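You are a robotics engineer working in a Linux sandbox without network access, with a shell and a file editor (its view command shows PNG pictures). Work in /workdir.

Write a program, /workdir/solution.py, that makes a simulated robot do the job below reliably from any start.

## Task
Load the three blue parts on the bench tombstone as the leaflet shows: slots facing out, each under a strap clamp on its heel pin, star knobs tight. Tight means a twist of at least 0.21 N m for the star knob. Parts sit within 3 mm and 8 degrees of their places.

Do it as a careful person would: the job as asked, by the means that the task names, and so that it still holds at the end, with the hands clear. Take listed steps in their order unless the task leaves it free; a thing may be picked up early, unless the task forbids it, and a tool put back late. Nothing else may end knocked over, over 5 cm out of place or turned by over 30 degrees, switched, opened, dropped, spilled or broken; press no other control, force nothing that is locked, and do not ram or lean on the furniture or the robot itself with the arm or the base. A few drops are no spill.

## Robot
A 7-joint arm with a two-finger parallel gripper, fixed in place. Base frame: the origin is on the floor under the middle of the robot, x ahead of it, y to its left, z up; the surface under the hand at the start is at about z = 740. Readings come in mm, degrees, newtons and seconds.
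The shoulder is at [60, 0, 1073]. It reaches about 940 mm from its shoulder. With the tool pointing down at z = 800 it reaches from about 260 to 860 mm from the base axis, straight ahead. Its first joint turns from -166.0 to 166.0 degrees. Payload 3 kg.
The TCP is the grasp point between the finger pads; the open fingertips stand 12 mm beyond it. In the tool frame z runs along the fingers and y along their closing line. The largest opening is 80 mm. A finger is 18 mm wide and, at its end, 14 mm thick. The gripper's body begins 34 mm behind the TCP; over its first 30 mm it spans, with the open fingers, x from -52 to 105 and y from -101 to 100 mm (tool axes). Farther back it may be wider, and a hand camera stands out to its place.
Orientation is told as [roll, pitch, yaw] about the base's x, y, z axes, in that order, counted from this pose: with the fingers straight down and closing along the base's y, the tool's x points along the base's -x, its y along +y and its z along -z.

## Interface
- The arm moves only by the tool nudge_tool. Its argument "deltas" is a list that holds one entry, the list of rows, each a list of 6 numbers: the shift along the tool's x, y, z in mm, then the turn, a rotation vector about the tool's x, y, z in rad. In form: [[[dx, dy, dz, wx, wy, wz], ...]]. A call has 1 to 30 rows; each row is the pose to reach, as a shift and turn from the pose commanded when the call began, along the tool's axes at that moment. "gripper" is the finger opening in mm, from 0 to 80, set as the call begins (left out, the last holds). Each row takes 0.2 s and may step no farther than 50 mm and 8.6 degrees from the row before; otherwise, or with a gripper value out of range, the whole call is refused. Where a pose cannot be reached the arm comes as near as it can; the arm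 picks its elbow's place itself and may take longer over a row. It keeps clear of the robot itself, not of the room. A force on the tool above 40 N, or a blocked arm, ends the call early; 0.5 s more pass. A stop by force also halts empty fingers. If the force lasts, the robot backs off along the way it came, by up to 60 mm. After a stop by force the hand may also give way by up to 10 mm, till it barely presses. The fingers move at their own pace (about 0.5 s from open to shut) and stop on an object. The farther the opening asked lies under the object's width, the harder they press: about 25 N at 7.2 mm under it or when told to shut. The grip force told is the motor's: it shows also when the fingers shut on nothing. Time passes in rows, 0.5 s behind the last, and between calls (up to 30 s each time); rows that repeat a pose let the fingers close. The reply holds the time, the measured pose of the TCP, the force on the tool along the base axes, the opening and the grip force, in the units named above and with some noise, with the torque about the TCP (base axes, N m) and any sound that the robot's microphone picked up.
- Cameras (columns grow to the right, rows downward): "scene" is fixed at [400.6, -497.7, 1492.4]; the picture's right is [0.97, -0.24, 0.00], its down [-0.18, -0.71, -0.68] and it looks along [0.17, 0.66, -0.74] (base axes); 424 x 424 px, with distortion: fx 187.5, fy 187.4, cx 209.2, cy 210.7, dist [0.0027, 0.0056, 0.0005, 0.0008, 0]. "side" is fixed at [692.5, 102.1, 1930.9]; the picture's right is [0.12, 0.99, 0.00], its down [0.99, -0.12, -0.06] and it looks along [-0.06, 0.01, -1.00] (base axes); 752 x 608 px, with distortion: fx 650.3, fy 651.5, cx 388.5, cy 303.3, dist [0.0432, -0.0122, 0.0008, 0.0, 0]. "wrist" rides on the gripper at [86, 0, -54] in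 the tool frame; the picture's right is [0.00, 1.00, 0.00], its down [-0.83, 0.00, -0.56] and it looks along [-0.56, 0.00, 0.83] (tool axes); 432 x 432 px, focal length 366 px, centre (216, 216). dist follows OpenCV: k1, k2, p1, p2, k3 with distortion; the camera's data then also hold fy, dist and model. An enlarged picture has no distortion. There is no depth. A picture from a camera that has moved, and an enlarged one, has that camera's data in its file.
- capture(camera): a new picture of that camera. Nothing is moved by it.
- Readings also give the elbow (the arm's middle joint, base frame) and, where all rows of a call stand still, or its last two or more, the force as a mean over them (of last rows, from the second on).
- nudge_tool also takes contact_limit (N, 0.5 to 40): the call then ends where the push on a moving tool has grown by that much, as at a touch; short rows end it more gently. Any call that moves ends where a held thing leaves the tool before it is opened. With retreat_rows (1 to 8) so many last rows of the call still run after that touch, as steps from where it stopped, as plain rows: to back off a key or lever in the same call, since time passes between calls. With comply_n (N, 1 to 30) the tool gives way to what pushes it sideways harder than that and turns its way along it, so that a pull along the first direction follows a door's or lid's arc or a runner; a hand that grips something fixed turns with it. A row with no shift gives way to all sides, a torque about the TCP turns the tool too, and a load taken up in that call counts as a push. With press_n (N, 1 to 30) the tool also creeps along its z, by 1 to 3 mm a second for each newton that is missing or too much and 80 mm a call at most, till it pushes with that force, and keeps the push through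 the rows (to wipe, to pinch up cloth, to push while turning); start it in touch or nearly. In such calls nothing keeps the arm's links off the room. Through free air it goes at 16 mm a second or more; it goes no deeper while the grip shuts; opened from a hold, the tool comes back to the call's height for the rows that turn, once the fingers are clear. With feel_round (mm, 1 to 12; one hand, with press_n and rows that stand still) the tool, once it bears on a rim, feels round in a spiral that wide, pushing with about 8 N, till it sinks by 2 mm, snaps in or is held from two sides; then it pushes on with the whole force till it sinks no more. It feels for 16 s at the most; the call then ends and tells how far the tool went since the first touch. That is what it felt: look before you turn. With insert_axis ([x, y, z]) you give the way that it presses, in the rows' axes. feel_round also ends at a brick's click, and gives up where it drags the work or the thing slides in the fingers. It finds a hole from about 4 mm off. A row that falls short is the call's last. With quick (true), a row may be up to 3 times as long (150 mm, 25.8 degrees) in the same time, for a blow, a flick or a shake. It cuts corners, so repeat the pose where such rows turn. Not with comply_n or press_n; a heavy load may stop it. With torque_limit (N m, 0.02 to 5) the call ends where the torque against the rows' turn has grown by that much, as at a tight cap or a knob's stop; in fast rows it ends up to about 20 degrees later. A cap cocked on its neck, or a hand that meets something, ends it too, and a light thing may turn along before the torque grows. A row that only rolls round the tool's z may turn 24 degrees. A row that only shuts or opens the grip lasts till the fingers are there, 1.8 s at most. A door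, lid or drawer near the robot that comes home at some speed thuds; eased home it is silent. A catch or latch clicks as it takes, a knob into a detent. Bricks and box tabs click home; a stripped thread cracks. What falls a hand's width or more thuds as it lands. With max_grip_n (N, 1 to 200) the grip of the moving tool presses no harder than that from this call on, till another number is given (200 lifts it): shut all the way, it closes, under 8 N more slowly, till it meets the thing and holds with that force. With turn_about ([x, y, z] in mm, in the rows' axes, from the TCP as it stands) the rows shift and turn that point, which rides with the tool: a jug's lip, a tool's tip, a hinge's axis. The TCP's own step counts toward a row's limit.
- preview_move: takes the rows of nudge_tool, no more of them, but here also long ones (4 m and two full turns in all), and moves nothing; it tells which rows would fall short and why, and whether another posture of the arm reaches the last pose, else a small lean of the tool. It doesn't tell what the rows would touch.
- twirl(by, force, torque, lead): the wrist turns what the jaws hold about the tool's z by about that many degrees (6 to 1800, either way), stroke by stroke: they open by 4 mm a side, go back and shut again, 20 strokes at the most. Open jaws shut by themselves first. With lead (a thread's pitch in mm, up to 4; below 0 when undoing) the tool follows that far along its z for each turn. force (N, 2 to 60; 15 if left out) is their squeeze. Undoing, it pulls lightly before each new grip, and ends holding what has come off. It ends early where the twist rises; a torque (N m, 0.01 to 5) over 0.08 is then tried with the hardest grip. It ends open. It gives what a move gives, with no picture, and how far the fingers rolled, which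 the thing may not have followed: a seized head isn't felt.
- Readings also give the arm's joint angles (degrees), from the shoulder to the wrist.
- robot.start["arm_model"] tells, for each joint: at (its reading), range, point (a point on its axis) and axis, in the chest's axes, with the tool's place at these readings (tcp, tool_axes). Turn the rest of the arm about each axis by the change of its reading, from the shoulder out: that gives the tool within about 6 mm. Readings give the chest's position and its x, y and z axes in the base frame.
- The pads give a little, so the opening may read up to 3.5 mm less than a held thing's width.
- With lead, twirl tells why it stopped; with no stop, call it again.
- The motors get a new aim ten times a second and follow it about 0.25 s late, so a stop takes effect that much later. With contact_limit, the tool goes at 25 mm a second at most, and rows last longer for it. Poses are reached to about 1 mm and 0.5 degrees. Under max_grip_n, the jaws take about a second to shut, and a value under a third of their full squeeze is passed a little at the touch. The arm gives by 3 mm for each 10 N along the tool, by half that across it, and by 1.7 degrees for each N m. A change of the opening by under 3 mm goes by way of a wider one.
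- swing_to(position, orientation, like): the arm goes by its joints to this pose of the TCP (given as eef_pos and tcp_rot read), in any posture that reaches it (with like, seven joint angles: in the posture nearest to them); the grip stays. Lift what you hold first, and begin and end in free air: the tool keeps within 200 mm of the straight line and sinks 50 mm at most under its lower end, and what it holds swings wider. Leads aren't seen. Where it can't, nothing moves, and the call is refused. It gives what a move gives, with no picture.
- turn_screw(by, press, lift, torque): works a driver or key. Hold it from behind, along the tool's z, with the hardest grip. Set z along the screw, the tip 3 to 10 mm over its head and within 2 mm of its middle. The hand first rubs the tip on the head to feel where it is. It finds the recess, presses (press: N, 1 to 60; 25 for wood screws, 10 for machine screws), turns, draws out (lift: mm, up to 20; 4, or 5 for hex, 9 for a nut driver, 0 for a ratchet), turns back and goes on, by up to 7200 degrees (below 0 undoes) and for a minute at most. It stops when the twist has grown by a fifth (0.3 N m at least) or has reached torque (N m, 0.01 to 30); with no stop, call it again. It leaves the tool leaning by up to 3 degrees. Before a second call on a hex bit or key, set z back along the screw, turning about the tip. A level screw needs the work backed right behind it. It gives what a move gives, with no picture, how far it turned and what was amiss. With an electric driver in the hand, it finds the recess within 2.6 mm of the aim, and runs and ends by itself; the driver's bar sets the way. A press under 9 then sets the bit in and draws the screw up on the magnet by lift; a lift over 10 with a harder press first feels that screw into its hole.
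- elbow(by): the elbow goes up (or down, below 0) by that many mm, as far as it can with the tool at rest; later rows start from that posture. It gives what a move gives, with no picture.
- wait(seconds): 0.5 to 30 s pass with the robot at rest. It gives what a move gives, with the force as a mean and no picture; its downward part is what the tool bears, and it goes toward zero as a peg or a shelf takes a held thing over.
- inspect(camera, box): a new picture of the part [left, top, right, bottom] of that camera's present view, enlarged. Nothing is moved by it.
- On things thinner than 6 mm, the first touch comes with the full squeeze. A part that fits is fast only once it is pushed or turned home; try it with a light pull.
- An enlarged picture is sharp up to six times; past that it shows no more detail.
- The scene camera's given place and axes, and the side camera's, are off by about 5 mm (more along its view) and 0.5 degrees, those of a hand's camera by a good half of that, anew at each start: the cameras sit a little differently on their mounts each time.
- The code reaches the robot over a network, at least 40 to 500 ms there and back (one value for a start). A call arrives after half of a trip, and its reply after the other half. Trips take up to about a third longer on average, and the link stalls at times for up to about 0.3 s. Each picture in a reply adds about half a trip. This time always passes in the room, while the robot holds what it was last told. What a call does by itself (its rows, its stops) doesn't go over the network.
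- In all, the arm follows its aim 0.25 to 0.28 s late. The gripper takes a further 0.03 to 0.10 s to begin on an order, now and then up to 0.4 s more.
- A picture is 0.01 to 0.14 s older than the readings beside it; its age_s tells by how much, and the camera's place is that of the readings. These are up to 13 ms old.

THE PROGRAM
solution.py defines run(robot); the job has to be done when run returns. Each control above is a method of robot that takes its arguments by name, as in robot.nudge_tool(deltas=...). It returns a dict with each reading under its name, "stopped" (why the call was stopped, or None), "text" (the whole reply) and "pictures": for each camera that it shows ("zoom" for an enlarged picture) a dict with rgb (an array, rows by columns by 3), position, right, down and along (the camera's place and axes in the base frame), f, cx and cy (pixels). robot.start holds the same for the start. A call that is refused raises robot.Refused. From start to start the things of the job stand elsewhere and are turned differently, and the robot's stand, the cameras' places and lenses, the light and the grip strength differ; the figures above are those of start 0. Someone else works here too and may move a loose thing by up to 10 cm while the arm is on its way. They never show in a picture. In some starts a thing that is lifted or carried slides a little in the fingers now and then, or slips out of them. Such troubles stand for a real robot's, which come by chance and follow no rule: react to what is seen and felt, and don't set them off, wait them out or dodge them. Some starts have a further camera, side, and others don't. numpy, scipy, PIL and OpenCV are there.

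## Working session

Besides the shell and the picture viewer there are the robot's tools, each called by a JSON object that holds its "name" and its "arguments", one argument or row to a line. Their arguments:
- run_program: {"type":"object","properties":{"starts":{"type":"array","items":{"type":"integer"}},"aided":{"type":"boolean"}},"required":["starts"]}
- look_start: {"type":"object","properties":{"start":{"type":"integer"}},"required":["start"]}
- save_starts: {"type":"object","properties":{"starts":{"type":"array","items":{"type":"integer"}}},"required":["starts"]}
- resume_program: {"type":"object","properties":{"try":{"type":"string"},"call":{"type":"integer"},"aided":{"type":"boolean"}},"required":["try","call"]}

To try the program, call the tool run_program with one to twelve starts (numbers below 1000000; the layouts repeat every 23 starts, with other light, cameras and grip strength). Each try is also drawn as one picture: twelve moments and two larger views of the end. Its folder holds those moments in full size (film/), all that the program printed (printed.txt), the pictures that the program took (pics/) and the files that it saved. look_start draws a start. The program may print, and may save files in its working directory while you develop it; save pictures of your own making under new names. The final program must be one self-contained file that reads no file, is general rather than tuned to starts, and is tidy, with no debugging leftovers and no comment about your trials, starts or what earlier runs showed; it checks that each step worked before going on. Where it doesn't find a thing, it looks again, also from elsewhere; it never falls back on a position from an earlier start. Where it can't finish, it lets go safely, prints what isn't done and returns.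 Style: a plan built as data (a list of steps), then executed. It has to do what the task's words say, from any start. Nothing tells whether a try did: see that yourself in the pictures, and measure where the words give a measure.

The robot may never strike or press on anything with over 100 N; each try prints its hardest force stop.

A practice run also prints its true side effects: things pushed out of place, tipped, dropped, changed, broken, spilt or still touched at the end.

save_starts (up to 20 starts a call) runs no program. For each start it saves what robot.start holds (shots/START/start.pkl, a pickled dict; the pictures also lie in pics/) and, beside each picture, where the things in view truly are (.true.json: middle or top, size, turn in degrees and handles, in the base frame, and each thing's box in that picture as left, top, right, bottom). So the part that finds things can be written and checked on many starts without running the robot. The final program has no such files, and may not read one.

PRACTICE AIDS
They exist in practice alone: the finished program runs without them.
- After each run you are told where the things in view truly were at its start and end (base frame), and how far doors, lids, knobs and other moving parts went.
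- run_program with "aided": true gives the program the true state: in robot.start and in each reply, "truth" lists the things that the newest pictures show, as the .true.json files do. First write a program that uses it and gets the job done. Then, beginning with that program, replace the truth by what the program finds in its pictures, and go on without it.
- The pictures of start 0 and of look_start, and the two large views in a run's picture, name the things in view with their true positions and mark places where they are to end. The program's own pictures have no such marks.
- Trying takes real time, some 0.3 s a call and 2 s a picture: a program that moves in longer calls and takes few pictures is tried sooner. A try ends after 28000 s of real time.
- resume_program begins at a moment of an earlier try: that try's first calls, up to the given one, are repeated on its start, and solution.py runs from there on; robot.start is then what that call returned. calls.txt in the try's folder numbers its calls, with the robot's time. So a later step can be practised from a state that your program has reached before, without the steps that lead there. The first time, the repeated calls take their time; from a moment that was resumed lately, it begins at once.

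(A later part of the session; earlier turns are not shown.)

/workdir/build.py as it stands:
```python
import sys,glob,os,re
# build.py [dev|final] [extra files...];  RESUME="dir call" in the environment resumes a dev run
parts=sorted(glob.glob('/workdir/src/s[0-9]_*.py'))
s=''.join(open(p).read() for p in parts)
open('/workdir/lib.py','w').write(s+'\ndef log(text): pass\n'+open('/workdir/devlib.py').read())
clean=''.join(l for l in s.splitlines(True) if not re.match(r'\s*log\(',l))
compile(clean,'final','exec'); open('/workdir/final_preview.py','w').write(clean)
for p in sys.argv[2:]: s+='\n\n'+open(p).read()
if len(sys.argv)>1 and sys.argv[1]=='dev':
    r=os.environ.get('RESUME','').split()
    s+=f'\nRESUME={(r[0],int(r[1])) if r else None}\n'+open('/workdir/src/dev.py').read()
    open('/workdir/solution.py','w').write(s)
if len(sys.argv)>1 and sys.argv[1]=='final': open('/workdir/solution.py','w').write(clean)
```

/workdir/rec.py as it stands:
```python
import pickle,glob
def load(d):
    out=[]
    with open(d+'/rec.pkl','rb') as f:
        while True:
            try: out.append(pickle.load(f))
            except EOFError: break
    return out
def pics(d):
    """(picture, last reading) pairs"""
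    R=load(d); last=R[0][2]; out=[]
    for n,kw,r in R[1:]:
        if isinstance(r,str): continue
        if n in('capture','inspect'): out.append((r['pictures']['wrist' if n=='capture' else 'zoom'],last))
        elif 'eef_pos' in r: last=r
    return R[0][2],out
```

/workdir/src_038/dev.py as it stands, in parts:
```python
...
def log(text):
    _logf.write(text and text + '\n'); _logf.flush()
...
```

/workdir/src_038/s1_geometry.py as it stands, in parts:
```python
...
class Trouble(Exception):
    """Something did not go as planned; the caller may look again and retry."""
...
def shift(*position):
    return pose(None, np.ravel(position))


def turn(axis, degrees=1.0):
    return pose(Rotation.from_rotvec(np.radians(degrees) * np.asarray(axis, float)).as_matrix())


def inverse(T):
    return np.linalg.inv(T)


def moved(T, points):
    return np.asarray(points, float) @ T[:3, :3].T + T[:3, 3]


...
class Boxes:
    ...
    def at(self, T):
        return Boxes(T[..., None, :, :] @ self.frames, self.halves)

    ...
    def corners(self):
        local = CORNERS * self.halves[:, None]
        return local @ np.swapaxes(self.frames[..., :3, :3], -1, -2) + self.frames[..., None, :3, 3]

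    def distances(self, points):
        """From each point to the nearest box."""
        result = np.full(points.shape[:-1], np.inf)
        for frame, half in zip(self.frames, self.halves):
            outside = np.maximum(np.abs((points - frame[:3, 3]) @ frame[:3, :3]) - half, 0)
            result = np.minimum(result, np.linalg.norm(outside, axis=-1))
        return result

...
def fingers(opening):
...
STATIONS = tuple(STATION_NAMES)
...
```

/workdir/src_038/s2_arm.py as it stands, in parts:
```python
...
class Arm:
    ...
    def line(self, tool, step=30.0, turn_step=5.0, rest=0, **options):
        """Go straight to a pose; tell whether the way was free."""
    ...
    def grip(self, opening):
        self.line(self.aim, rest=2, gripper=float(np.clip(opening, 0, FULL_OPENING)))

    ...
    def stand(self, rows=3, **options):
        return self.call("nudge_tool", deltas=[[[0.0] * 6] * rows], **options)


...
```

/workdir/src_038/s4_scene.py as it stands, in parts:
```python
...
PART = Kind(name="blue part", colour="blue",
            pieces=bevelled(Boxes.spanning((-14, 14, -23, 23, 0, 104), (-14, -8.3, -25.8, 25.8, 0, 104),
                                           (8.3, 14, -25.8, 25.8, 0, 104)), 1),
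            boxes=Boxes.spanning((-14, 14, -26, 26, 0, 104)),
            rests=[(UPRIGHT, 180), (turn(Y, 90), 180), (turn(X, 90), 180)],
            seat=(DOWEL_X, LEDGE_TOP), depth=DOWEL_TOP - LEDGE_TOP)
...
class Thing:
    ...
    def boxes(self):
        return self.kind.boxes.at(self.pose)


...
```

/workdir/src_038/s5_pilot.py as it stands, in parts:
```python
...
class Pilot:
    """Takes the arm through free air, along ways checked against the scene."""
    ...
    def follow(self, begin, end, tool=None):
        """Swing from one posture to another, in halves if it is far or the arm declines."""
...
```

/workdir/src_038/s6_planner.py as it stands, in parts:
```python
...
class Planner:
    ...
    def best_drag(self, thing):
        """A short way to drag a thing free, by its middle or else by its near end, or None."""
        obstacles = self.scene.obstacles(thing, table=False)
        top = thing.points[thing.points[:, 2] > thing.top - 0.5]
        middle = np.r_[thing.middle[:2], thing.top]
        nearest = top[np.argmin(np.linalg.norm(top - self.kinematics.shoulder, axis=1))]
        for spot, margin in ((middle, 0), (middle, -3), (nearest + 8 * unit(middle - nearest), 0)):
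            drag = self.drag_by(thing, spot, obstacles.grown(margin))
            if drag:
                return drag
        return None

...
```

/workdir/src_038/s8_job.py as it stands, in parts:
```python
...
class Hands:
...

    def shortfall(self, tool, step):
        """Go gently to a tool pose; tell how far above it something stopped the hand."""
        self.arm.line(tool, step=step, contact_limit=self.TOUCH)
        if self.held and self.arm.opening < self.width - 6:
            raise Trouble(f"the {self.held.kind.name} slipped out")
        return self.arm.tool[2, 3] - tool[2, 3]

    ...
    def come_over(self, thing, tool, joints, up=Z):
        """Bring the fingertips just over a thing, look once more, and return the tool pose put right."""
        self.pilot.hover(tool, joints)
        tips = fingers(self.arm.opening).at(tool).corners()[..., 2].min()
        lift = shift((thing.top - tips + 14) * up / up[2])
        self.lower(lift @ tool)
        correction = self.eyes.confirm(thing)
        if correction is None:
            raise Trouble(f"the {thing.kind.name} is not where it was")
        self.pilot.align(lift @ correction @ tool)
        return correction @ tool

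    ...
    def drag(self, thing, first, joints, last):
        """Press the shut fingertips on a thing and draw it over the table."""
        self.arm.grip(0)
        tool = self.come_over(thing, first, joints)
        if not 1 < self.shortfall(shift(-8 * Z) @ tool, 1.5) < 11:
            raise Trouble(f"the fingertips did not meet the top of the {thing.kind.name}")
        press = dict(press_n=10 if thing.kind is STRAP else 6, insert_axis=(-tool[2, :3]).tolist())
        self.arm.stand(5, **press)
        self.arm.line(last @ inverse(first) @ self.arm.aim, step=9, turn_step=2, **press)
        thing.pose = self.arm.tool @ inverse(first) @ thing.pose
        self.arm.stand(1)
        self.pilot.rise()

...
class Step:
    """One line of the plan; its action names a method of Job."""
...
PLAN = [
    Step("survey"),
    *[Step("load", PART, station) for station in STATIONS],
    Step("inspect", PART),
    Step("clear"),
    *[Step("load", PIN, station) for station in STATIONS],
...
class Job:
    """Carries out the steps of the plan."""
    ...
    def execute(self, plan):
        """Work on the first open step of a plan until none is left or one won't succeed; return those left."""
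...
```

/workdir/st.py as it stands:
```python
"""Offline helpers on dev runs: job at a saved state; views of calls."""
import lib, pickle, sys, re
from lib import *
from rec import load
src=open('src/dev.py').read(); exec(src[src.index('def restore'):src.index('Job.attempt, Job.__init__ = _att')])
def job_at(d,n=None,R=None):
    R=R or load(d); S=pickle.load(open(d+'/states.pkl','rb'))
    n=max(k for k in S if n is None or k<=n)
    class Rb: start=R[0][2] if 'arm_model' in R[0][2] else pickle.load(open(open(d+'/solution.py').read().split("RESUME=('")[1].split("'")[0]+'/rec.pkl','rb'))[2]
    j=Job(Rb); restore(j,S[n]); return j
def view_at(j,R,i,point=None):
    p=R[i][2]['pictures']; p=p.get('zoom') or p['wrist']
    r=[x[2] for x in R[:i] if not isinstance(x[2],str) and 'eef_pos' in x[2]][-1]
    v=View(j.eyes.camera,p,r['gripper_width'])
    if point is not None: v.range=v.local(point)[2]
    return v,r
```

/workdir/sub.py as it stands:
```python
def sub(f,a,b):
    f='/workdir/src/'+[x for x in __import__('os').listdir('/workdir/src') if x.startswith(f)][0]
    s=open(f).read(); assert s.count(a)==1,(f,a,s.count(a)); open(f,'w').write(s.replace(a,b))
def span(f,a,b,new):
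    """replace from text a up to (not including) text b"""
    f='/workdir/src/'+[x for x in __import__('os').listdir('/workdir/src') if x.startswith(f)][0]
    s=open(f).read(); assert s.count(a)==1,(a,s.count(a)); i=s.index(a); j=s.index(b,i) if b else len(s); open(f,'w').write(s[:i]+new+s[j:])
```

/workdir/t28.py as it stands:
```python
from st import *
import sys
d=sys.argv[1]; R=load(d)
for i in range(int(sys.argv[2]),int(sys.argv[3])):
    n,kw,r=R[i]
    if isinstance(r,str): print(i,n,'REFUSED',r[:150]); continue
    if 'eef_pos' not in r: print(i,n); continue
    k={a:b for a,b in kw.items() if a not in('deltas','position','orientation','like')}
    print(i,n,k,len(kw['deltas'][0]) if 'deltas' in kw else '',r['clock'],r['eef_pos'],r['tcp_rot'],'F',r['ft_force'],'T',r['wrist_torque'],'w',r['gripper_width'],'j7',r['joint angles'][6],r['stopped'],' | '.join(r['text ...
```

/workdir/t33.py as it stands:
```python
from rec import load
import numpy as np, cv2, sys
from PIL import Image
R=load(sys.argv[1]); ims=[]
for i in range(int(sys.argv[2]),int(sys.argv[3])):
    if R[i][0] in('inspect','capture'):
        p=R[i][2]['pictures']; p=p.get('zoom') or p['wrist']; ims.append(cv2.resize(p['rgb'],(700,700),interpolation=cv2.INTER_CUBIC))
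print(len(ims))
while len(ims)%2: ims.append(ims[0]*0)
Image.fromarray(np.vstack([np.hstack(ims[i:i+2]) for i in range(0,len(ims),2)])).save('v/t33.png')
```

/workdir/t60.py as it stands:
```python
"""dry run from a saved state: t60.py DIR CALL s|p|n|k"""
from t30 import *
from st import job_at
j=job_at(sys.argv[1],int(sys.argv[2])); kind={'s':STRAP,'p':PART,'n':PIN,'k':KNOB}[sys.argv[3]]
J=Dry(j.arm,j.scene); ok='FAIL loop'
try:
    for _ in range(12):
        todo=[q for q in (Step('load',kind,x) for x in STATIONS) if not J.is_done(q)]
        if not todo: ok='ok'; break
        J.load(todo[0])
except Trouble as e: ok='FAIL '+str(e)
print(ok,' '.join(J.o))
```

```bash
cd /workdir && sed -n 1,93p src/s7_eyes.py; sed -n 1,215p src/s4_scene.py
```

```text
# ---------------------------------------------------------------- looking

class Eyes:
    """Takes the pictures that keep the scene up to date."""

    ROUND_THE_BLOCK = ((0, 0), (0.3, -0.5), (0.6, 0), (0.3, 0.5), (-0.3, 0))
    # Spots in the bench frame to look at, with the slant of the line of sight.
    SWEEPS = ([(110, y, 0, 0) for y in (330, 40, -220, -480)]
              + [(-160, y, 0, 0) for y in (-480, -220, 40, 330)],
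              [(-200, y, -0.2, 0.3) for y in (450, 180, -90, -360)]
              + [(60, y, 0.3, -0.3) for y in (-420, -150, 120, 390)],
              [(0, y, 0.5, 0.2) for y in (480, 240, 0, -240, -480)]
              + [(200, y, 0.1, -0.2) for y in (-480, -160, 160, 480)])

    def __init__(self, pilot):
        self.pilot, self.scene = pilot, pilot.scene
        self.camera = Camera(pilot.arm)

    def look(self, spot, range_, slant=(0, 0), span=None):
        """A picture of a spot of the bench frame."""
        point = moved(self.scene.bench, spot)
        self.pilot.face(point, range_, self.scene.bench[:3, :3] @ [*slant, -1])
        return self.camera.take(point if span else None, span)

    def sweep(self, number):
        return [self.look((x, y, 0), 520, slant) for x, y, *slant in self.SWEEPS[number]]

    def find_bench(self):
        """Find the tombstone and the leaflet, calibrate the camera, and return the pictures used."""
        for ahead, bearing in [(ahead, bearing) for ahead in (650, 500) for bearing in (5, -35, 45, -75, 85)]:
            self.pilot.face(moved(turn(Z, bearing), [ahead, 0, TABLE_HEIGHT]), 560, -Z)
            view = self.camera.take()
            self.camera.balance([view])
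            bench, share = fit_bench([view], guess_bench(view)[1], (10, 6, 4, 3, 2))
            if share > 0.6:
                break
        else:
            raise Trouble("the tombstone was not found")
        self.scene.bench = bench
        views = [self.look((20, 0, 100), 400, slant) for slant in self.ROUND_THE_BLOCK] + self.sweep(0)
        self.camera.balance(views)
        self.scene.bench, share = fit_bench(views, bench, (12, 10, 8, 6, 4, 3, 2, 1.5, 1.5), calibrate=True)
        score, board = find_leaflet(views[2:3] + views[5:9], self.scene.bench)
        log(f"bench {self.scene.bench[:3, 3].round(1)} {heading(self.scene.bench[:3, 0]):.1f} share {share:.2f} leaflet {score:.2f}")
        if share < 0.5 or score < 0.35:
            raise Trouble("the tombstone or the leaflet is not seen clearly")
        self.scene.leaflet = LEAFLET.at(board)
        return views

    def survey(self, views=()):
        """Look over the table, from more and more sides until all things are accounted for, and last from close by."""
        views = list(views)
        for number in range(len(self.SWEEPS)):
            if number or not views:
                views += self.sweep(number)
            self.scene.observe(views, self.scene.bench[:3, 3], 2000)
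            log("survey " + " | ".join(f"{t.kind.name[-4:]} {t.middle.round().astype(int)} {angle_between(t.pose[:3, 2], Z):.0f}" for t in self.scene.things if t.station is None))
            if self.scene.is_complete():
                return
        for kind, spots in dict(self.scene.doubts).items():
            for spot in spots[:3]:
                if self.scene.missing(kind):
                    log(f"  doubt {kind.name} {spot.round()}")
                    self.examine(spot + 10 * Z, 4)

    def examine(self, point, count):
        """Look closely at the things round a point, from several sides."""
        tools, joints, sights = self.pilot.viewpoints(point, 330, (-30, -15, 0, 15, 30, 42))
        screens = self.scene.screens("dark", *self.scene.near(point, 20)[:1]).before + self.scene.leaflet
        unhidden = screens.grown(4).entries(point + 6 * Z, (tools @ CAMERA_MOUNT)[:, :3, 3]) > 1
        views = []
        for _ in range(count if len(tools) else 0):
            apart = np.min([angle_between(sights, view.frame[:3, 2]) for view in views] + [np.full(len(tools), 50)], 0)
            slant = np.minimum(angle_between(sights, -Z), 30)
            best = np.argmax(apart + 0.4 * slant + 60 * unhidden - 0.25 * self.pilot.effort(joints))
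            self.pilot.go(tools[best], joints[best])
            views.append(self.camera.take(point, 290))
        self.scene.observe(views, point, 125)

    def confirm(self, thing):
        """With the hand just over a thing: the shift and turn that it is off by, or None if it is not there."""
        view = self.camera.take(thing.middle, 2 * thing.kind.radius + 30)
        screens = self.scene.screens(thing.kind.colour, thing)
        if not in_sight(thing, [view], screens):
            log("  confirm: not in sight")
            return np.eye(4)
        is_round = thing.kind is PIN and abs(thing.pose[2, 2]) > 0.95
        fitted, share = fit(thing, [view], screens, (4, 3, 2, 1.5), UNTURNED if is_round else ON_ITS_SUPPORT)
        log(f"  confirm {share:.2f} {(fitted.middle - thing.middle).round(1)} {rotation_vector(fitted.pose @ inverse(thing.pose))[2]:.1f}")
        return fitted.pose @ inverse(thing.pose) if share > 0.4 else None



# ---------------------------------------------------------------- the loose things
# A thing's frame has its origin at the foot of its hole or shank, and the bench's axes once it is in place.

@dataclass(eq=False)
class Kind:
    """The shape of one kind of thing, and where on the tombstone it belongs."""
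    name: str
    colour: str
    pieces: list        # convex pieces, for its outline
    boxes: Boxes        # for keeping clear of it
    rests: list         # (rotation, turn after which it looks the same) for each way that it can lie
    seat: tuple         # x and z of its place in the bench frame
    depth: float        # how far it slides, on its dowel or stud or in its hole, to get there

    def __post_init__(self):
        self.points = np.vstack(self.pieces)
        self.middle = (self.points.min(0) + self.points.max(0)) / 2
        self.radius = np.linalg.norm(self.points - self.middle, axis=1).max()

    def resting(self, rotation, spot):
        """Its pose when it lies so turned on a spot."""
        points = moved(rotation, self.points - self.middle)
        return shift(spot - points[:, 2].min() * Z) @ rotation @ shift(-self.middle)


def round_boxes(radius, z0, z1):
    bar = Boxes.spanning((-0.96 * radius, 0.96 * radius, -0.42 * radius, 0.42 * radius, z0, z1))
    return bar + bar.at(turn(Z, 60)) + bar.at(turn(Z, 120))


UPRIGHT = np.eye(4)
STAR_PROFILE = ((-1, 7.4), (0, 8.4), (0, 20), (-1, 21))
LOBE = np.vstack([ring(4.5 + bevel, z, 12) + [x, 0, 0] for x in (-12.3, 12.3) for bevel, z in STAR_PROFILE])
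STRAP_FEET = Boxes.spanning((-40, -24, -12.7, 12.7, 0, 6), *[(17.5, 41.7, y, y + 3, 0, 6) for y in (-12.7, 9.7)])
PART = Kind(name="blue part", colour="blue",
            pieces=bevelled(Boxes.spanning((-14, 14, -23, 23, 0, 104), (-14, -8.3, -25.8, 25.8, 0, 104),
                                           (8.3, 14, -25.8, 25.8, 0, 104)), 1),
            boxes=Boxes.spanning((-14, 14, -26, 26, 0, 104)),
            rests=[(UPRIGHT, 180), (turn(Y, 90), 180), (turn(X, 90), 180)],
            seat=(DOWEL_X, LEDGE_TOP), depth=DOWEL_TOP - LEDGE_TOP)
PIN = Kind(name="heel pin", colour="gold",
           pieces=[lathe((7.7, 16), (8.9, 17.2), (8.9, 32.7), (7.6, 34)), lathe((3.6, 0), (4.9, 1.3), (4.9, 16))],
           boxes=round_boxes(9, 16, 34) + Boxes.spanning((-4.5, 4.5, -4.5, 4.5, 0, 16)),
           rests=[(UPRIGHT, 1), (turn(Y, 180), 1), (turn(Y, 90), 360)],
           seat=(HOLE_X, BLOCK_TOP - 16), depth=16)
STRAP = Kind(name="strap clamp", colour="dark",
             pieces=[extruded(12.7, (-40, 4), (-40, 6.7), (-16, 16), (41.7, 16), (41.7, 4)), *STRAP_FEET.corners()],
             boxes=Boxes.spanning((-40, 42, -13, 13, 0, 16)),
             rests=[(rest, 360) for rest in (UPRIGHT, turn(X, 180), turn(X, 90), turn(X, -90), turn(Y, 90))],
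             seat=(STUD_X, STUD_TOP - 24), depth=24)
KNOB = Kind(name="star knob", colour="red",
            pieces=[lathe(*[(13.2 + bevel, z) for bevel, z in STAR_PROFILE]), lathe((9.15, 0), (9.15, 8)),
                    *[moved(turn(Z, angle), LOBE) for angle in (0, 60, 120)]],
            boxes=round_boxes(16.2, 7, 21) + Boxes.spanning((-8, 8, -8, 8, 0, 7)),
            rests=[(UPRIGHT, 60), (turn(Y, 180), 60),
                   *[(turn(Y, tilt) @ turn(Z, roll), 360) for tilt in (90, 45) for roll in (-15, -45)]],
            seat=(STUD_X, STUD_TOP), depth=0)
KINDS = (PART, PIN, STRAP, KNOB)
# The slots in a part's face: middle and half size, along its y and z.
POCKETS = [(0, 52, 16, 8.5)] + [(y, 52 + z, 3.5, 10) for y in (-12, 12) for z in (-29, 29)]


@dataclass(eq=False)
class Thing:
    """One loose or loaded thing; a loaded one has a station."""
    kind: Kind
    pose: np.ndarray
    station: float = None
    tight: bool = False

    @property
    def middle(self):
        return moved(self.pose, self.kind.middle)

    @property
    def points(self):
        return moved(self.pose, self.kind.points)

    @property
    def top(self):
        return self.points[:, 2].max()

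    @property
    def pieces(self):
        return [moved(self.pose, piece) for piece in self.kind.pieces]

    @property
    def boxes(self):
        return self.kind.boxes.at(self.pose)


# How far a fit may shift a thing along x, y, z and turn it about them.
ON_A_LEVEL = np.array([20, 20, 20, 1e-3, 1e-3, 20])
ON_ITS_SUPPORT = np.array([20, 20, 1e-3, 1e-3, 1e-3, 20])
UNTURNED = np.array([20, 20, 1e-3, 1e-3, 1e-3, 1e-3])
ANY_WAY = np.full(6, 20)


def outline_edges(thing, view, screens, reach):
    """Points of a thing's outline that should be seen, their normals, how far out the real edge is, and if it is."""
    points, normals = view.outline(thing.pieces, max(2.0 * view.scale(thing.middle), 2))
    pixels = view.project(points)
    seen = view.sees(points, screens.before) & (view.sample(screens.unclear(view), pixels + 2 * normals) < 0.5)
    return points[seen], normals[seen], *view.border(thing.kind.colour, pixels[seen], normals[seen], reach)


def hole_edges(strap, view, reach):
    """The same for the near rim of a strap's hole, which shows black from close by."""
    eye, rim = moved(inverse(strap.pose), view.eye), ring(5.35, 16, 40)
    points = moved(strap.pose, rim)
    pixels = view.project(points)
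    normals = unit(np.roll(pixels, -1, 0) - np.roll(pixels, 1, 0))[:, ::-1] * [-1, 1]
    near = (angle_between(rim[:, :2], eye[:2]) < 65) & (angle_between(eye - 16 * Z, Z) < 68)
    seen = near & view.sees(points, Boxes())
    miss, height = view.edges(-np.log(view.brightness()), pixels[seen], normals[seen], reach)
    return points[seen], normals[seen], miss, height > 0.3


def trace(thing, views, screens, reach):
    """Follow a thing's edges in the pictures.

    For each point of them that should be seen: how it moves outward with a shift and turn of the
    thing, how far out the real edge is, whether there is one, and how exact that is (mm)."""
    columns, middle = [np.zeros((0, 9))], thing.middle
    for view in views:
        scale = view.scale(middle)
        if view.local(middle)[2] < 20:
            continue
        edges = [outline_edges(thing, view, screens, max(reach * scale, 2))]
        if thing.kind is STRAP and view.local(middle)[2] < 180:
            edges.append(hole_edges(thing, view, reach * scale))
        for points, normals, miss, found in edges:
            rates = view.rates(points, normals) / scale
            columns.append(np.c_[rates, np.radians(np.cross(points - middle, rates)), miss / scale, found,
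                                 np.full(len(miss), 0.5 + 0.7 / scale)])
    columns = np.vstack(columns)
    return columns[:, :6], *columns[:, 6:].T


def fit(thing, views, screens, reaches, give, axes=np.eye(3)):
    """Fit a thing to the pictures. give tells how far it may be off, along and about the axes.

    Returns the fitted thing and the share of its outline that agrees with the pictures."""
    basis = np.kron(np.eye(2), axes)
    stiffness, total = 2 / give ** 2, np.zeros(6)
    for reach in reaches:
        rows, misses, found, slack = trace(thing, views, screens, reach)
        if found.sum() < 8:
            return thing, 0.0
        rows = rows @ basis
        change = np.zeros(6)
        for _ in range(3):
            weighted = rows.T * found / (slack ** 2 + (3 * slack * (misses - rows @ change) / reach) ** 2)
            change = np.linalg.solve(weighted @ rows + np.diag(stiffness), weighted @ misses - stiffness * total)
        total += change
        step, middle = basis @ change, thing.middle
        thing = Thing(thing.kind, shift(middle + step[:3]) @ turn(step[3:]) @ shift(-middle) @ thing.pose)
    return thing, float(np.sum(found / (1 + ((misses - rows @ change) / slack) ** 4)) / max(len(found), 25))


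def in_sight(thing, views, screens):
    """Whether the pictures show enough of a thing's outline to tell anything."""
    return len(trace(thing, views, screens, 2)[1]) >= 18


def slot_evidence(part, views, screens):
    """Above 0 if the pictures show the part's slots on the side that its pose has them, else below."""
    across, along = np.meshgrid(np.arange(-22.0, 23), np.arange(4.0, 101))
    pockets = np.any([(abs(across - y) < width) & (abs(along - z) < height) for y, z, width, height in POCKETS], 0)
    evidence = 0.0
    for side in (-1, 1):
        points = moved(part.pose, np.stack([np.full_like(across, 14 * side), across, along], -1))
        for view in views:
            facing = side * part.pose[:3, 0] @ unit(view.eye - part.middle)
            pixels = view.project(points)
            seen = view.sees(points, screens.before.grown(3)) & (view.sample(view.purity("blue"), pixels) > 0.5)
            seen = pockets & (cv2.erode(seen.astype(np.uint8), np.ones((7, 7))) > 0)
            if facing > 0.15 and seen.sum() > 100:
                shade = np.log(view.sample(view.brightness(), pixels))
                detail = np.abs(cv2.GaussianBlur(shade, (0, 0), 1) - cv2.GaussianBlur(shade, (0, 0), 3.5))
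                slotted = np.clip(np.log(np.median(detail[seen]) / 0.015), -1, 1)
                evidence -= side * slotted * seen.sum() / pockets.sum() * min(2 * facing, 1)
    return evidence


class Screens:
    """What hides a thing of one colour: boxes before it, and parts of pictures that tell nothing of it."""

    def __init__(self, scene, colour, others):
        self.before = sum((other.boxes for other in others), (FIXTURE + STUDS).grown(-0.7).at(scene.bench))
        self.ground = list(scene.leaflet.corners())
        if colour == "dark":
            dark = PALLET + RACKS + Boxes.spanning((-36, 0, -135, 135, 38, BLOCK_TOP))
            self.ground += list(dark.at(scene.bench).corners())
        self.unlike = [piece for other in others if other.kind.colour != colour for piece in other.pieces]
        self.unlike.append(BLOCK.at(scene.bench).corners()[0, 1::2])
        self.like = [piece for other in others if other.kind.colour == colour for piece in other.pieces]
        self.masks = {}

    def unclear(self, view):
        if view not in self.masks:
            mask = view.silhouette(self.ground) > view.silhouette(self.unlike)
            mask = mask | view.silhouette(self.like + list(view.hand.corners()))
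            self.masks[view] = cv2.dilate(mask, np.ones((3, 3))).astype(np.float32)
        return self.masks[view]


class Scene:
    """What is known of the bench and the things on it."""

    def __init__(self):
        self.bench = None
        self.leaflet = Boxes.spanning((-2000, 2000, -2000, 2000, 0, TABLE_HEIGHT + 275))
```

```bash
cd /workdir && export OMP_NUM_THREADS=1 OPENBLAS_NUM_THREADS=1 && python3 - <<'E'
from sub import *
sub('s6','''        middle = np.r_[thing.middle[:2], thing.top]
''','''        plumb_line = np.linspace(np.r_[thing.middle[:2], thing.top], thing.middle, 60)
        middle = plumb_line[np.argmin(thing.boxes.distances(plumb_line))]
''')
sub('s8','''        tips = fingers(self.arm.opening).at(tool).corners()[..., 2].min()
        lift = shift((thing.top - tips + 14) * up / up[2])
''','''        lift = shift((thing.top - self.tip_height(tool) + 14) * up / up[2])
''')
sub('s8','''    def shortfall(self, tool, step):
''','''    def tip_height(self, tool):
        return fingers(self.arm.opening).at(tool).corners()[..., 2].min()

    def shortfall(self, tool, step):
''')
sub('s8','''        if not 1 < self.shortfall(shift(-8 * Z) @ tool, 1.5) < 11:
''','''        if self.shortfall(shift(-10 * Z) @ tool, 1.5) < 1 or self.tip_height(self.arm.tool) > thing.top + 3:
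''')
E
python3 build.py && python3 t60.py runs/038_start263 224 p
cat > x4.py <<'E'
# ==== practice only: let things go on their way, to try the recovery ====
_go = Pilot.go
_drops = dict(count=0, last=None)
def _dropping_go(self, tool, joints):
    job = _drops["job"]; held = job.hands.held
    rng = _drops.setdefault("rng", np.random.default_rng(int(abs(job.scene.bench[0, 3] if job.scene.bench is not None else 0) * 1e4) + int(self.arm.joints[0] ** 2 * 1e3))) if held else None
    near = held and np.abs(moved(inverse(job.scene.bench), tool[:3, 3])[:2] / [90, 130]).max() < 1
    loaded = sum(t.station is not None for t in job.scene.things)
    if not near or _drops["last"] == loaded or held.kind.name not in DROP_KINDS:
        return _go(self, tool, joints)
    _drops["last"] = loaded
    if rng.random() > DROP_SHARE:
        return _go(self, tool, joints)
    legs = []
    self.follow = lambda begin, end, tool=None: legs.append((begin, end))
    try:
        _go(self, tool, joints)
    finally:
        del self.follow
    share = min(rng.uniform(0.35, 1.1), 0.999) * len(legs)
    for begin, end in legs[:int(share)]:
        self.follow(begin, end)
    begin, end = legs[int(share)]
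    self.follow(begin, begin + (share % 1) * (end - begin))
    self.arm.line(self.arm.aim @ turn(np.r_[rng.normal(0, 4, 2), 0]), contact_limit=5)
    _drops["count"] += 1
    log(f"  TEST DROP {held.kind.name} at {moved(inverse(job.scene.bench), self.arm.tool[:3, 3]).round()}")
    self.arm.grip(self.arm.opening + 12); self.arm.stand(3); self.arm.line(shift(30 * Z) @ self.arm.aim); self.arm.grip(0)
    raise Trouble("test drop")
Pilot.go = _dropping_go
DROP_KINDS, DROP_SHARE = ("blue part", "heel pin", "strap clamp", "star knob"), 0.65
def run(robot):
    global print
    job = _drops["job"] = Job(robot)
    say, print = print, lambda *a: log("!! " + " ".join(map(str, a)))
    undone = job.execute([step for step in PLAN if step.action != "tighten"])
    say(f"{_drops['count']} test drops;", f"stuck at {undone[0]}" if undone else "all loaded")
E
cat > x3.py <<'E'
TRIES_PER_STEP = 8
def run(robot):
    job = Job(robot)
    print(job.execute([Step("load", PART, s) for s in STATIONS] + [Step("inspect", PART)]))
E
RESUME="runs/038_start263 224" python3 build.py dev x3.py
```

```text
ok drag25 [0>0 t90>90] [30>60 t90>0] [8>7 t0>0]
```

{"name": "resume_program", "arguments": {
  "try": "038_start263",
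  "call": 224
}}

```text
start 263: the program ran to its end; ended at 854 s after 154 calls; force stops 0; side effects: none; picture: runs/039_start263/film.png
truly, at the start (base frame, mm): blue part middle [556.0, 488.0, 792.0], turned 27.0 degrees; heel pin middle [721.0, -169.0, 757.0], turned -30.0 degrees; strap clamp middle [544.0, 92.0, 748.0], turned -170.0 degrees; blue part middle [789.0, 277.0, 792.0], turned 52.0 degrees; heel pin middle [419.0, -197.0, 757.0], turned 93.0 degrees; strap clamp middle [676.0, -271.0, 748.0], turned -61.0 degrees; blue part middle [863.0, 333.0, 766.0], turned 162.0 degrees; heel pin middle [729.0, -84.0, 757.0], turned -113.0 degrees; strap clamp middle [646.0, -437.0, 748.0], turned 95.0 degrees; star knob middle [814.0, 77.0, 750.0], turned 137.0 degrees; star knob middle [841.0, -285.0, 750.0], turned 56.0 degrees; star knob middle [810.0, -58.0, 750.0], turned 43.0 degrees
truly, at the end (base frame, mm): blue part middle [636.0, 110.0, 850.0], turned -90.0 degrees; heel pin middle [721.0, -169.0, 757.0], turned -30.0 degrees; strap clamp middle [544.0, 92.0, 748.0], turned -170.0 degrees; blue part middle [636.0, 200.0, 850.0], turned -90.0 degrees; heel pin middle [419.0, -197.0, 757.0], turned 93.0 degrees; strap clamp middle [676.0, -271.0, 748.0], turned -61.0 degrees; blue part middle [468.0, -6.0, 754.0], turned 76.0 degrees; heel pin middle [729.0, -84.0, 757.0], turned -113.0 degrees; strap clamp middle [646.0, -437.0, 748.0], turned 95.0 degrees; star knob middle [814.0, 77.0, 750.0], turned 137.0 degrees; star knob middle [841.0, -285.0, 750.0], turned 56.0 degrees; star knob middle [810.0, -58.0, 750.0], turned 43.0 degrees
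.],
       [-13.,  22., 104.],
       [ 13., -22.,   0.],
       [ 13., -22., 104.],
       [ 13.,  22.,   0.],
       [ 13.,  22., 104.]]), array([[-14. , -24.8,   1. ],
       [-14. , -24.8, 103. ],
       [-14. ,  24.8,   1. ],
       [-14. ,  24.8, 103. ],
       [ -8.3, -24.8,   1. ],
       [ -8.3, -24.8, 103. ],
       [ -8.3,  24.8,   1. ],
       [ -8.3,  24.8, 103. ],
       [-13. , -25.8,   1. ],
       [-13. , -25.8, 103. ],
       [-13. ,  25.8,   1. ],
       [-13. ,  25.8, 103. ],
       [ -9.3, -25.8,   1. ],
       [ -9.3, -25.8, 103. ],
       [ -9.3,  25.8,   1. ],
       [ -9.3,  25.8, 103. ],
       [-13. , -24.8,   0. ],
       [-13. , -24.8, 104. ],
       [-13. ,  24.8,   0. ],
       [-13. ,  24.8, 104. ],
       [ -9.3, -24.8,   0. ],
       [ -9.3, -24.8, 104. ],
       [ -9.3,  24.8,   0. ],
       [ -9.3,  24.8, 104. ]]), array([[  8.3, -24.8,   1. ],
       [  8.3, -24.8, 103. ],
       [  8.3,  24.8,   1. ],
       [  8.3,  24.8, 103. ],
       [ 14. , -24.8,   1. ],
       [ 14. , -24.8, 103. ],
       [ 14. ,  24.8,   1. ],
       [ 14. ,  24.8, 103. ],
       [  9.3, -25.8,   1. ],
       [  9.3, -25.8, 103. ],
       [  9.3,  25.8,   1. ],
       [  9.3,  25.8, 103. ],
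       [ 13. , -25.8,   1. ],
       [ 13. , -25.8, 103. ],
       [ 13. ,  25.8,   1. ],
       [ 13. ,  25.8, 103. ],
       [  9.3, -24.8,   0. ],
       [  9.3, -24.8, 104. ],
       [  9.3,  24.8,   0. ],
       [  9.3,  24.8, 104. ],
       [ 13. , -24.8,   0. ],
       [ 13. , -24.8, 104. ],
       [ 13. ,  24.8,   0. ],
       [ 13. ,  24.8, 104. ]])], boxes=<<run_path>.Boxes object at 0x7fa795095320>, rests=[(array([[1., 0., 0., 0.],
       [0., 1., 0., 0.],
       [0., 0., 1., 0.],
       [0., 0., 0., 1.]]), 180), (array([[ 2.22044605e-16,  0.00000000e+00,  1.00000000e+00,
         0.00000000e+00],
       [ 0.00000000e+00,  1.00000000e+00,  0.00000000e+00,
         0.00000000e+00],
       [-1.00000000e+00,  0.00000000e+00,  2.22044605e-16,
         0.00000000e+00],
       [ 0.00000000e+00,  0.00000000e+00,  0.00000000e+00,
         1.00000000e+00]]), 180), (array([[ 1.00000000e+00,  0.00000000e+00,  0.00000000e+00,
         0.00000000e+00],
       [ 0.00000000e+00,  2.22044605e-16, -1.00000000e+00,
         0.00000000e+00],
       [ 0.00000000e+00,  1.00000000e+00,  2.22044605e-16,
         0.00000000e+00],
       [ 0.00000000e+00,  0.00000000e+00,  0.00000000e+00,
         1.00000000e+00]]), 180)], seat=(-14.7, 58.0), depth=16.0), station=None)]
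```

```bash
cd /workdir && export OMP_NUM_THREADS=1 OPENBLAS_NUM_THREADS=1 && grep -v "^ *\[\|array" runs/039_start263/log.txt | cut -c1-170 | head -60
```

```text
load blue part at the right station (532 s)
  dragging blue part by [-25.   4.   0.]
  confirm 0.81 [-0.9  0.9 -0. ] -0.5
load blue part at the right station (566 s)
  blue part at [523.  125.2 765.3] cost 11.9 lean 30 grasp [-3.9  0.  53. ]
  confirm 0.84 [0.  0.9 0. ] 0.2
  gripped 55.3 off [ 0.4  0.9 -1. ]
!! load blue part at the right station: the fingers did not shut well on the blue part
load blue part at the right station (607 s)
load blue part at the right station (611 s)
  blue part at [524.5 125.9 765.2] cost 13.5 lean 30 grasp [-3.9  0.  53. ]
  confirm 0.91 [0.2 0.9 0. ] -0.1
  gripped 54.4 off [ 0.   0.3 -0.4]
!! load blue part at the right station: the blue part did not come up well
load blue part at the right station (650 s)
  blue part 0.0 0.68 [ 0.1 -0.2 -0.6] -0.1
  blue part 90.0 0.84 [ 0.3 -0.  -0.7] -0.3
survey  pin [ 721 -169  757] 0 |  pin [729 -83 757] 0 |  pin [ 419 -197  757] 0 | lamp [ 676 -271  748] 0 | lamp [ 646 -437  748] 0 | knob [814  77 751] 0 | knob [810 -58
load blue part at the right station (698 s)
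  dragging blue part by [-19.  16.   0.]
  confirm 0.83 [-0.7  0.3  0. ] 0.2
load blue part at the right station (747 s)
  blue part at [518.7 146.9 762.5] cost 6.9 lean 46 grasp [-2.4  0.   5.8]
  confirm 0.92 [0.3 0.9 0. ] 0.1
  gripped 53.1 off [-0.5 -0.2  0.7]
  firm 0.04 [ 0.04 -0.09  0.01] [-0.   0.1 -0. ]
  slid 0.36 [ 3.7  -0.32 23.52] [ 0.5 -7.1 -1.4]
  firm 0.57 [-0.4   0.11 -0.03] [ 0.1 -0.6 -0.2]
  slid 0.57 [ 0.48 -0.19  1.11] [ 0.3 -2.4 -0.4]
  entry off [-0.5 -0.2  0.4]
  left -2.1 early 0.0 off [ 0.3 -0.2 -2.1] force [-1.1, -0.1, 2.0]
inspect blue part (811 s)
  blue part 0.0 0.82 [ 0.  -0.1 -0.3] 0.0
  blue part 90.0 0.85 [ 0.2 -0.1 -0.4] -0.3
  blue part -90.0 0.00 [0. 0. 0.] -0.0
!! inspect blue part: something is not in its place
load blue part at the right station (828 s)
survey  pin [ 722 -168  757] 0 |  pin [729 -84 757] 0 |  pin [ 419 -197  757] 0 | lamp [ 676 -271  748] 0 | lamp [ 646 -437  748] 0 | knob [814  77 751] 0 | knob [810 -59
         0.00000000e+00],
         0.00000000e+00],
         0.00000000e+00],
         0.00000000e+00],
         0.00000000e+00],
         0.00000000e+00],
         0.00000000e+00],
         0.00000000e+00],
         0.00000000e+00],
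         0.00000000e+00],
         0.00000000e+00],
         0.00000000e+00],
         1.00000000e+00]]), 180)], seat=(-14.7, 58.0), depth=16.0), station=None)]
```

```bash
cd /workdir && export OMP_NUM_THREADS=1 OPENBLAS_NUM_THREADS=1 && grep -n "call" runs/039_start263/log.txt | head; python3 t28.py runs/039_start263 88 118 | cut -c1-170; python3 t33.py runs/039_start263 88 122; ls runs/039_start263/film
```

```text
2:   [call 0]
6:   [call 16]
12:   [call 33]
14:   [call 35]
20:   [call 51]
25:   [call 80]
29:   [call 97]
40:   [call 127]
46:   [call 136]
88 nudge_tool {'gripper': 0.0} 3 726.7 [471.5, 75.0, 991.5] [0.0, 4.2, 40.2] F [0.3, -0.4, -0.4] T [0.01, 0.03, 0.0] w 0.0 j7 -27.9 None chest axes: [[1.0, 0.0, 0.0], [0.
89 swing_to {}  729.4 [535.0, 128.9, 880.4] [-0.2, 0.0, -19.9] F [1.3, 0.2, 0.0] T [-0.02, 0.01, 0.0] w 0.0 j7 35.1 None 
90 nudge_tool {'contact_limit': 5.0} 7 732.9 [534.8, 128.9, 815.5] [-0.2, 0.0, -19.8] F [0.7, 0.4, -0.6] T [0.02, 0.03, -0.01] w 0.0 j7 35.0 None 
91 capture
92 swing_to {}  734.4 [533.8, 129.6, 815.5] [-0.2, 0.0, -19.8] F [0.1, -0.4, -0.2] T [0.02, -0.01, -0.01] w 0.0 j7 35.1 None 
93 nudge_tool {'contact_limit': 5.0} 23 738.4 [533.7, 129.3, 795.6] [-0.2, 0.0, -19.8] F [0.0, 0.2, 0.7] T [-0.03, 0.03, 0.02] w 0.0 j7 35.1 stopped in row 16: the force 
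94 nudge_tool {'press_n': 6, 'insert_axis': [3.012382472270742e-08, 1.0700311642706197e-08, 0.9999999999999993]} 5 740.2 [534.1, 129.5, 795.5] [-0.3, -0.1, -19.8] F [-2.7
95 nudge_tool {'press_n': 6, 'insert_axis': [3.012382472270742e-08, 1.0700311642706197e-08, 0.9999999999999993]} 11 743.3 [515.2, 145.5, 791.8] [0.0, 0.0, -39.7] F [-0.9,
96 nudge_tool {} 1 744.3 [515.1, 145.4, 791.8] [0.0, 0.0, -39.7] F [-0.4, 1.8, 2.5] T [-0.05, -0.03, 0.02] w 0.0 j7 54.1 None chest axes: [[1.0, 0.0, 0.0001], [0.0, 1.0, 
97 nudge_tool {} 7 746.7 [515.7, 145.1, 880.3] [-0.1, 0.0, -39.7] F [0.0, 0.0, -0.1] T [-0.04, 0.0, 0.03] w 0.0 j7 56.3 None 
98 swing_to {}  749.2 [500.5, 227.9, 991.1] [0.1, 4.1, -80.0] F [-0.8, 0.0, -0.2] T [-0.03, 0.03, 0.02] w 0.0 j7 102.8 None 
99 inspect
100 swing_to {}  753.2 [395.2, 101.7, 968.7] [0.0, -7.8, 20.0] F [0.5, 0.5, 0.2] T [-0.01, 0.0, 0.0] w 0.0 j7 -3.9 None 
101 inspect
102 swing_to {}  757.2 [537.3, 18.7, 968.4] [0.1, -8.1, 99.9] F [-0.1, -0.1, 0.6] T [0.0, 0.0, 0.03] w 0.0 j7 -107.2 None 
103 inspect
104 nudge_tool {'gripper': 66.0} 3 765.6 [537.3, 18.8, 968.4] [0.1, -8.1, 99.8] F [0.2, -0.4, 0.4] T [0.04, 0.05, -0.03] w 65.9 j7 -107.1 None chest axes: [[1.0, 0.0, 0.0
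105 swing_to {}  769.8 [514.4, 101.1, 891.2] [15.0, 43.9, -93.0] F [0.5, -0.2, -0.1] T [0.04, 0.0, 0.01] w 65.9 j7 26.1 None 
106 nudge_tool {'contact_limit': 5.0} 7 773.4 [512.2, 101.6, 821.7] [15.1, 43.9, -92.9] F [1.3, -0.4, 0.3] T [0.0, -0.03, 0.0] w 65.9 j7 13.0 None 
107 inspect
108 swing_to {}  775.0 [512.1, 102.7, 821.7] [15.1, 43.9, -92.9] F [0.3, 0.5, 0.3] T [-0.04, 0.02, 0.01] w 65.9 j7 13.0 None 
109 nudge_tool {'contact_limit': 5.0} 17 779.2 [514.6, 102.6, 770.8] [15.1, 43.9, -92.9] F [0.0, 0.4, 0.0] T [-0.02, 0.02, 0.0] w 65.9 j7 5.1 None 
110 nudge_tool {'gripper': 50.0} 3 780.9 [514.6, 102.6, 770.7] [15.0, 43.9, -92.9] F [-0.3, 0.1, 0.6] T [0.03, -0.01, -0.03] w 55.1 j7 5.2 None chest axes: [[1.0, 0.0, 0.
111 nudge_tool {'gripper': 0.0} 3 782.3 [514.7, 102.8, 770.9] [15.0, 44.0, -92.9] F [-0.1, 0.3, 0.3] T [0.0, 0.0, 0.03] w 53.1 j7 5.3 None chest axes: [[1.0, 0.0, 0.0], [
112 nudge_tool {} 9 785.0 [513.9, 101.9, 900.9] [15.0, 43.9, -92.9] F [0.4, -0.6, -2.1] T [-0.04, -0.03, -0.01] w 53.1 j7 28.1 None 
113 swing_to REFUSED it found no way there; nothing moved
114 swing_to {}  787.4 [526.2, 19.8, 897.6] [22.0, -1.0, -51.8] F [0.0, -0.4, -1.3] T [-0.03, -0.05, 0.03] w 53.1 j7 7.4 None 
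115 swing_to REFUSED it found no way there; nothing moved
116 swing_to {}  789.2 [552.5, 5.9, 925.6] [15.5, -21.7, -29.6] F [-1.0, -0.7, -1.7] T [0.01, -0.05, 0.02] w 53.1 j7 -4.8 None 
117 swing_to {}  790.7 [578.6, 19.9, 966.1] [-0.2, -37.5, 0.0] F [0.0, -0.8, -0.5] T [0.01, 0.04, -0.03] w 53.1 j7 -19.3 None 
7
00_0s.png
01_24s.png
02_90s.png
03_116s.png
04_144s.png
05_209s.png
06_265s.png
07_366s.png
08_457s.png
09_590s.png
10_807s.png
11_854s.png
```

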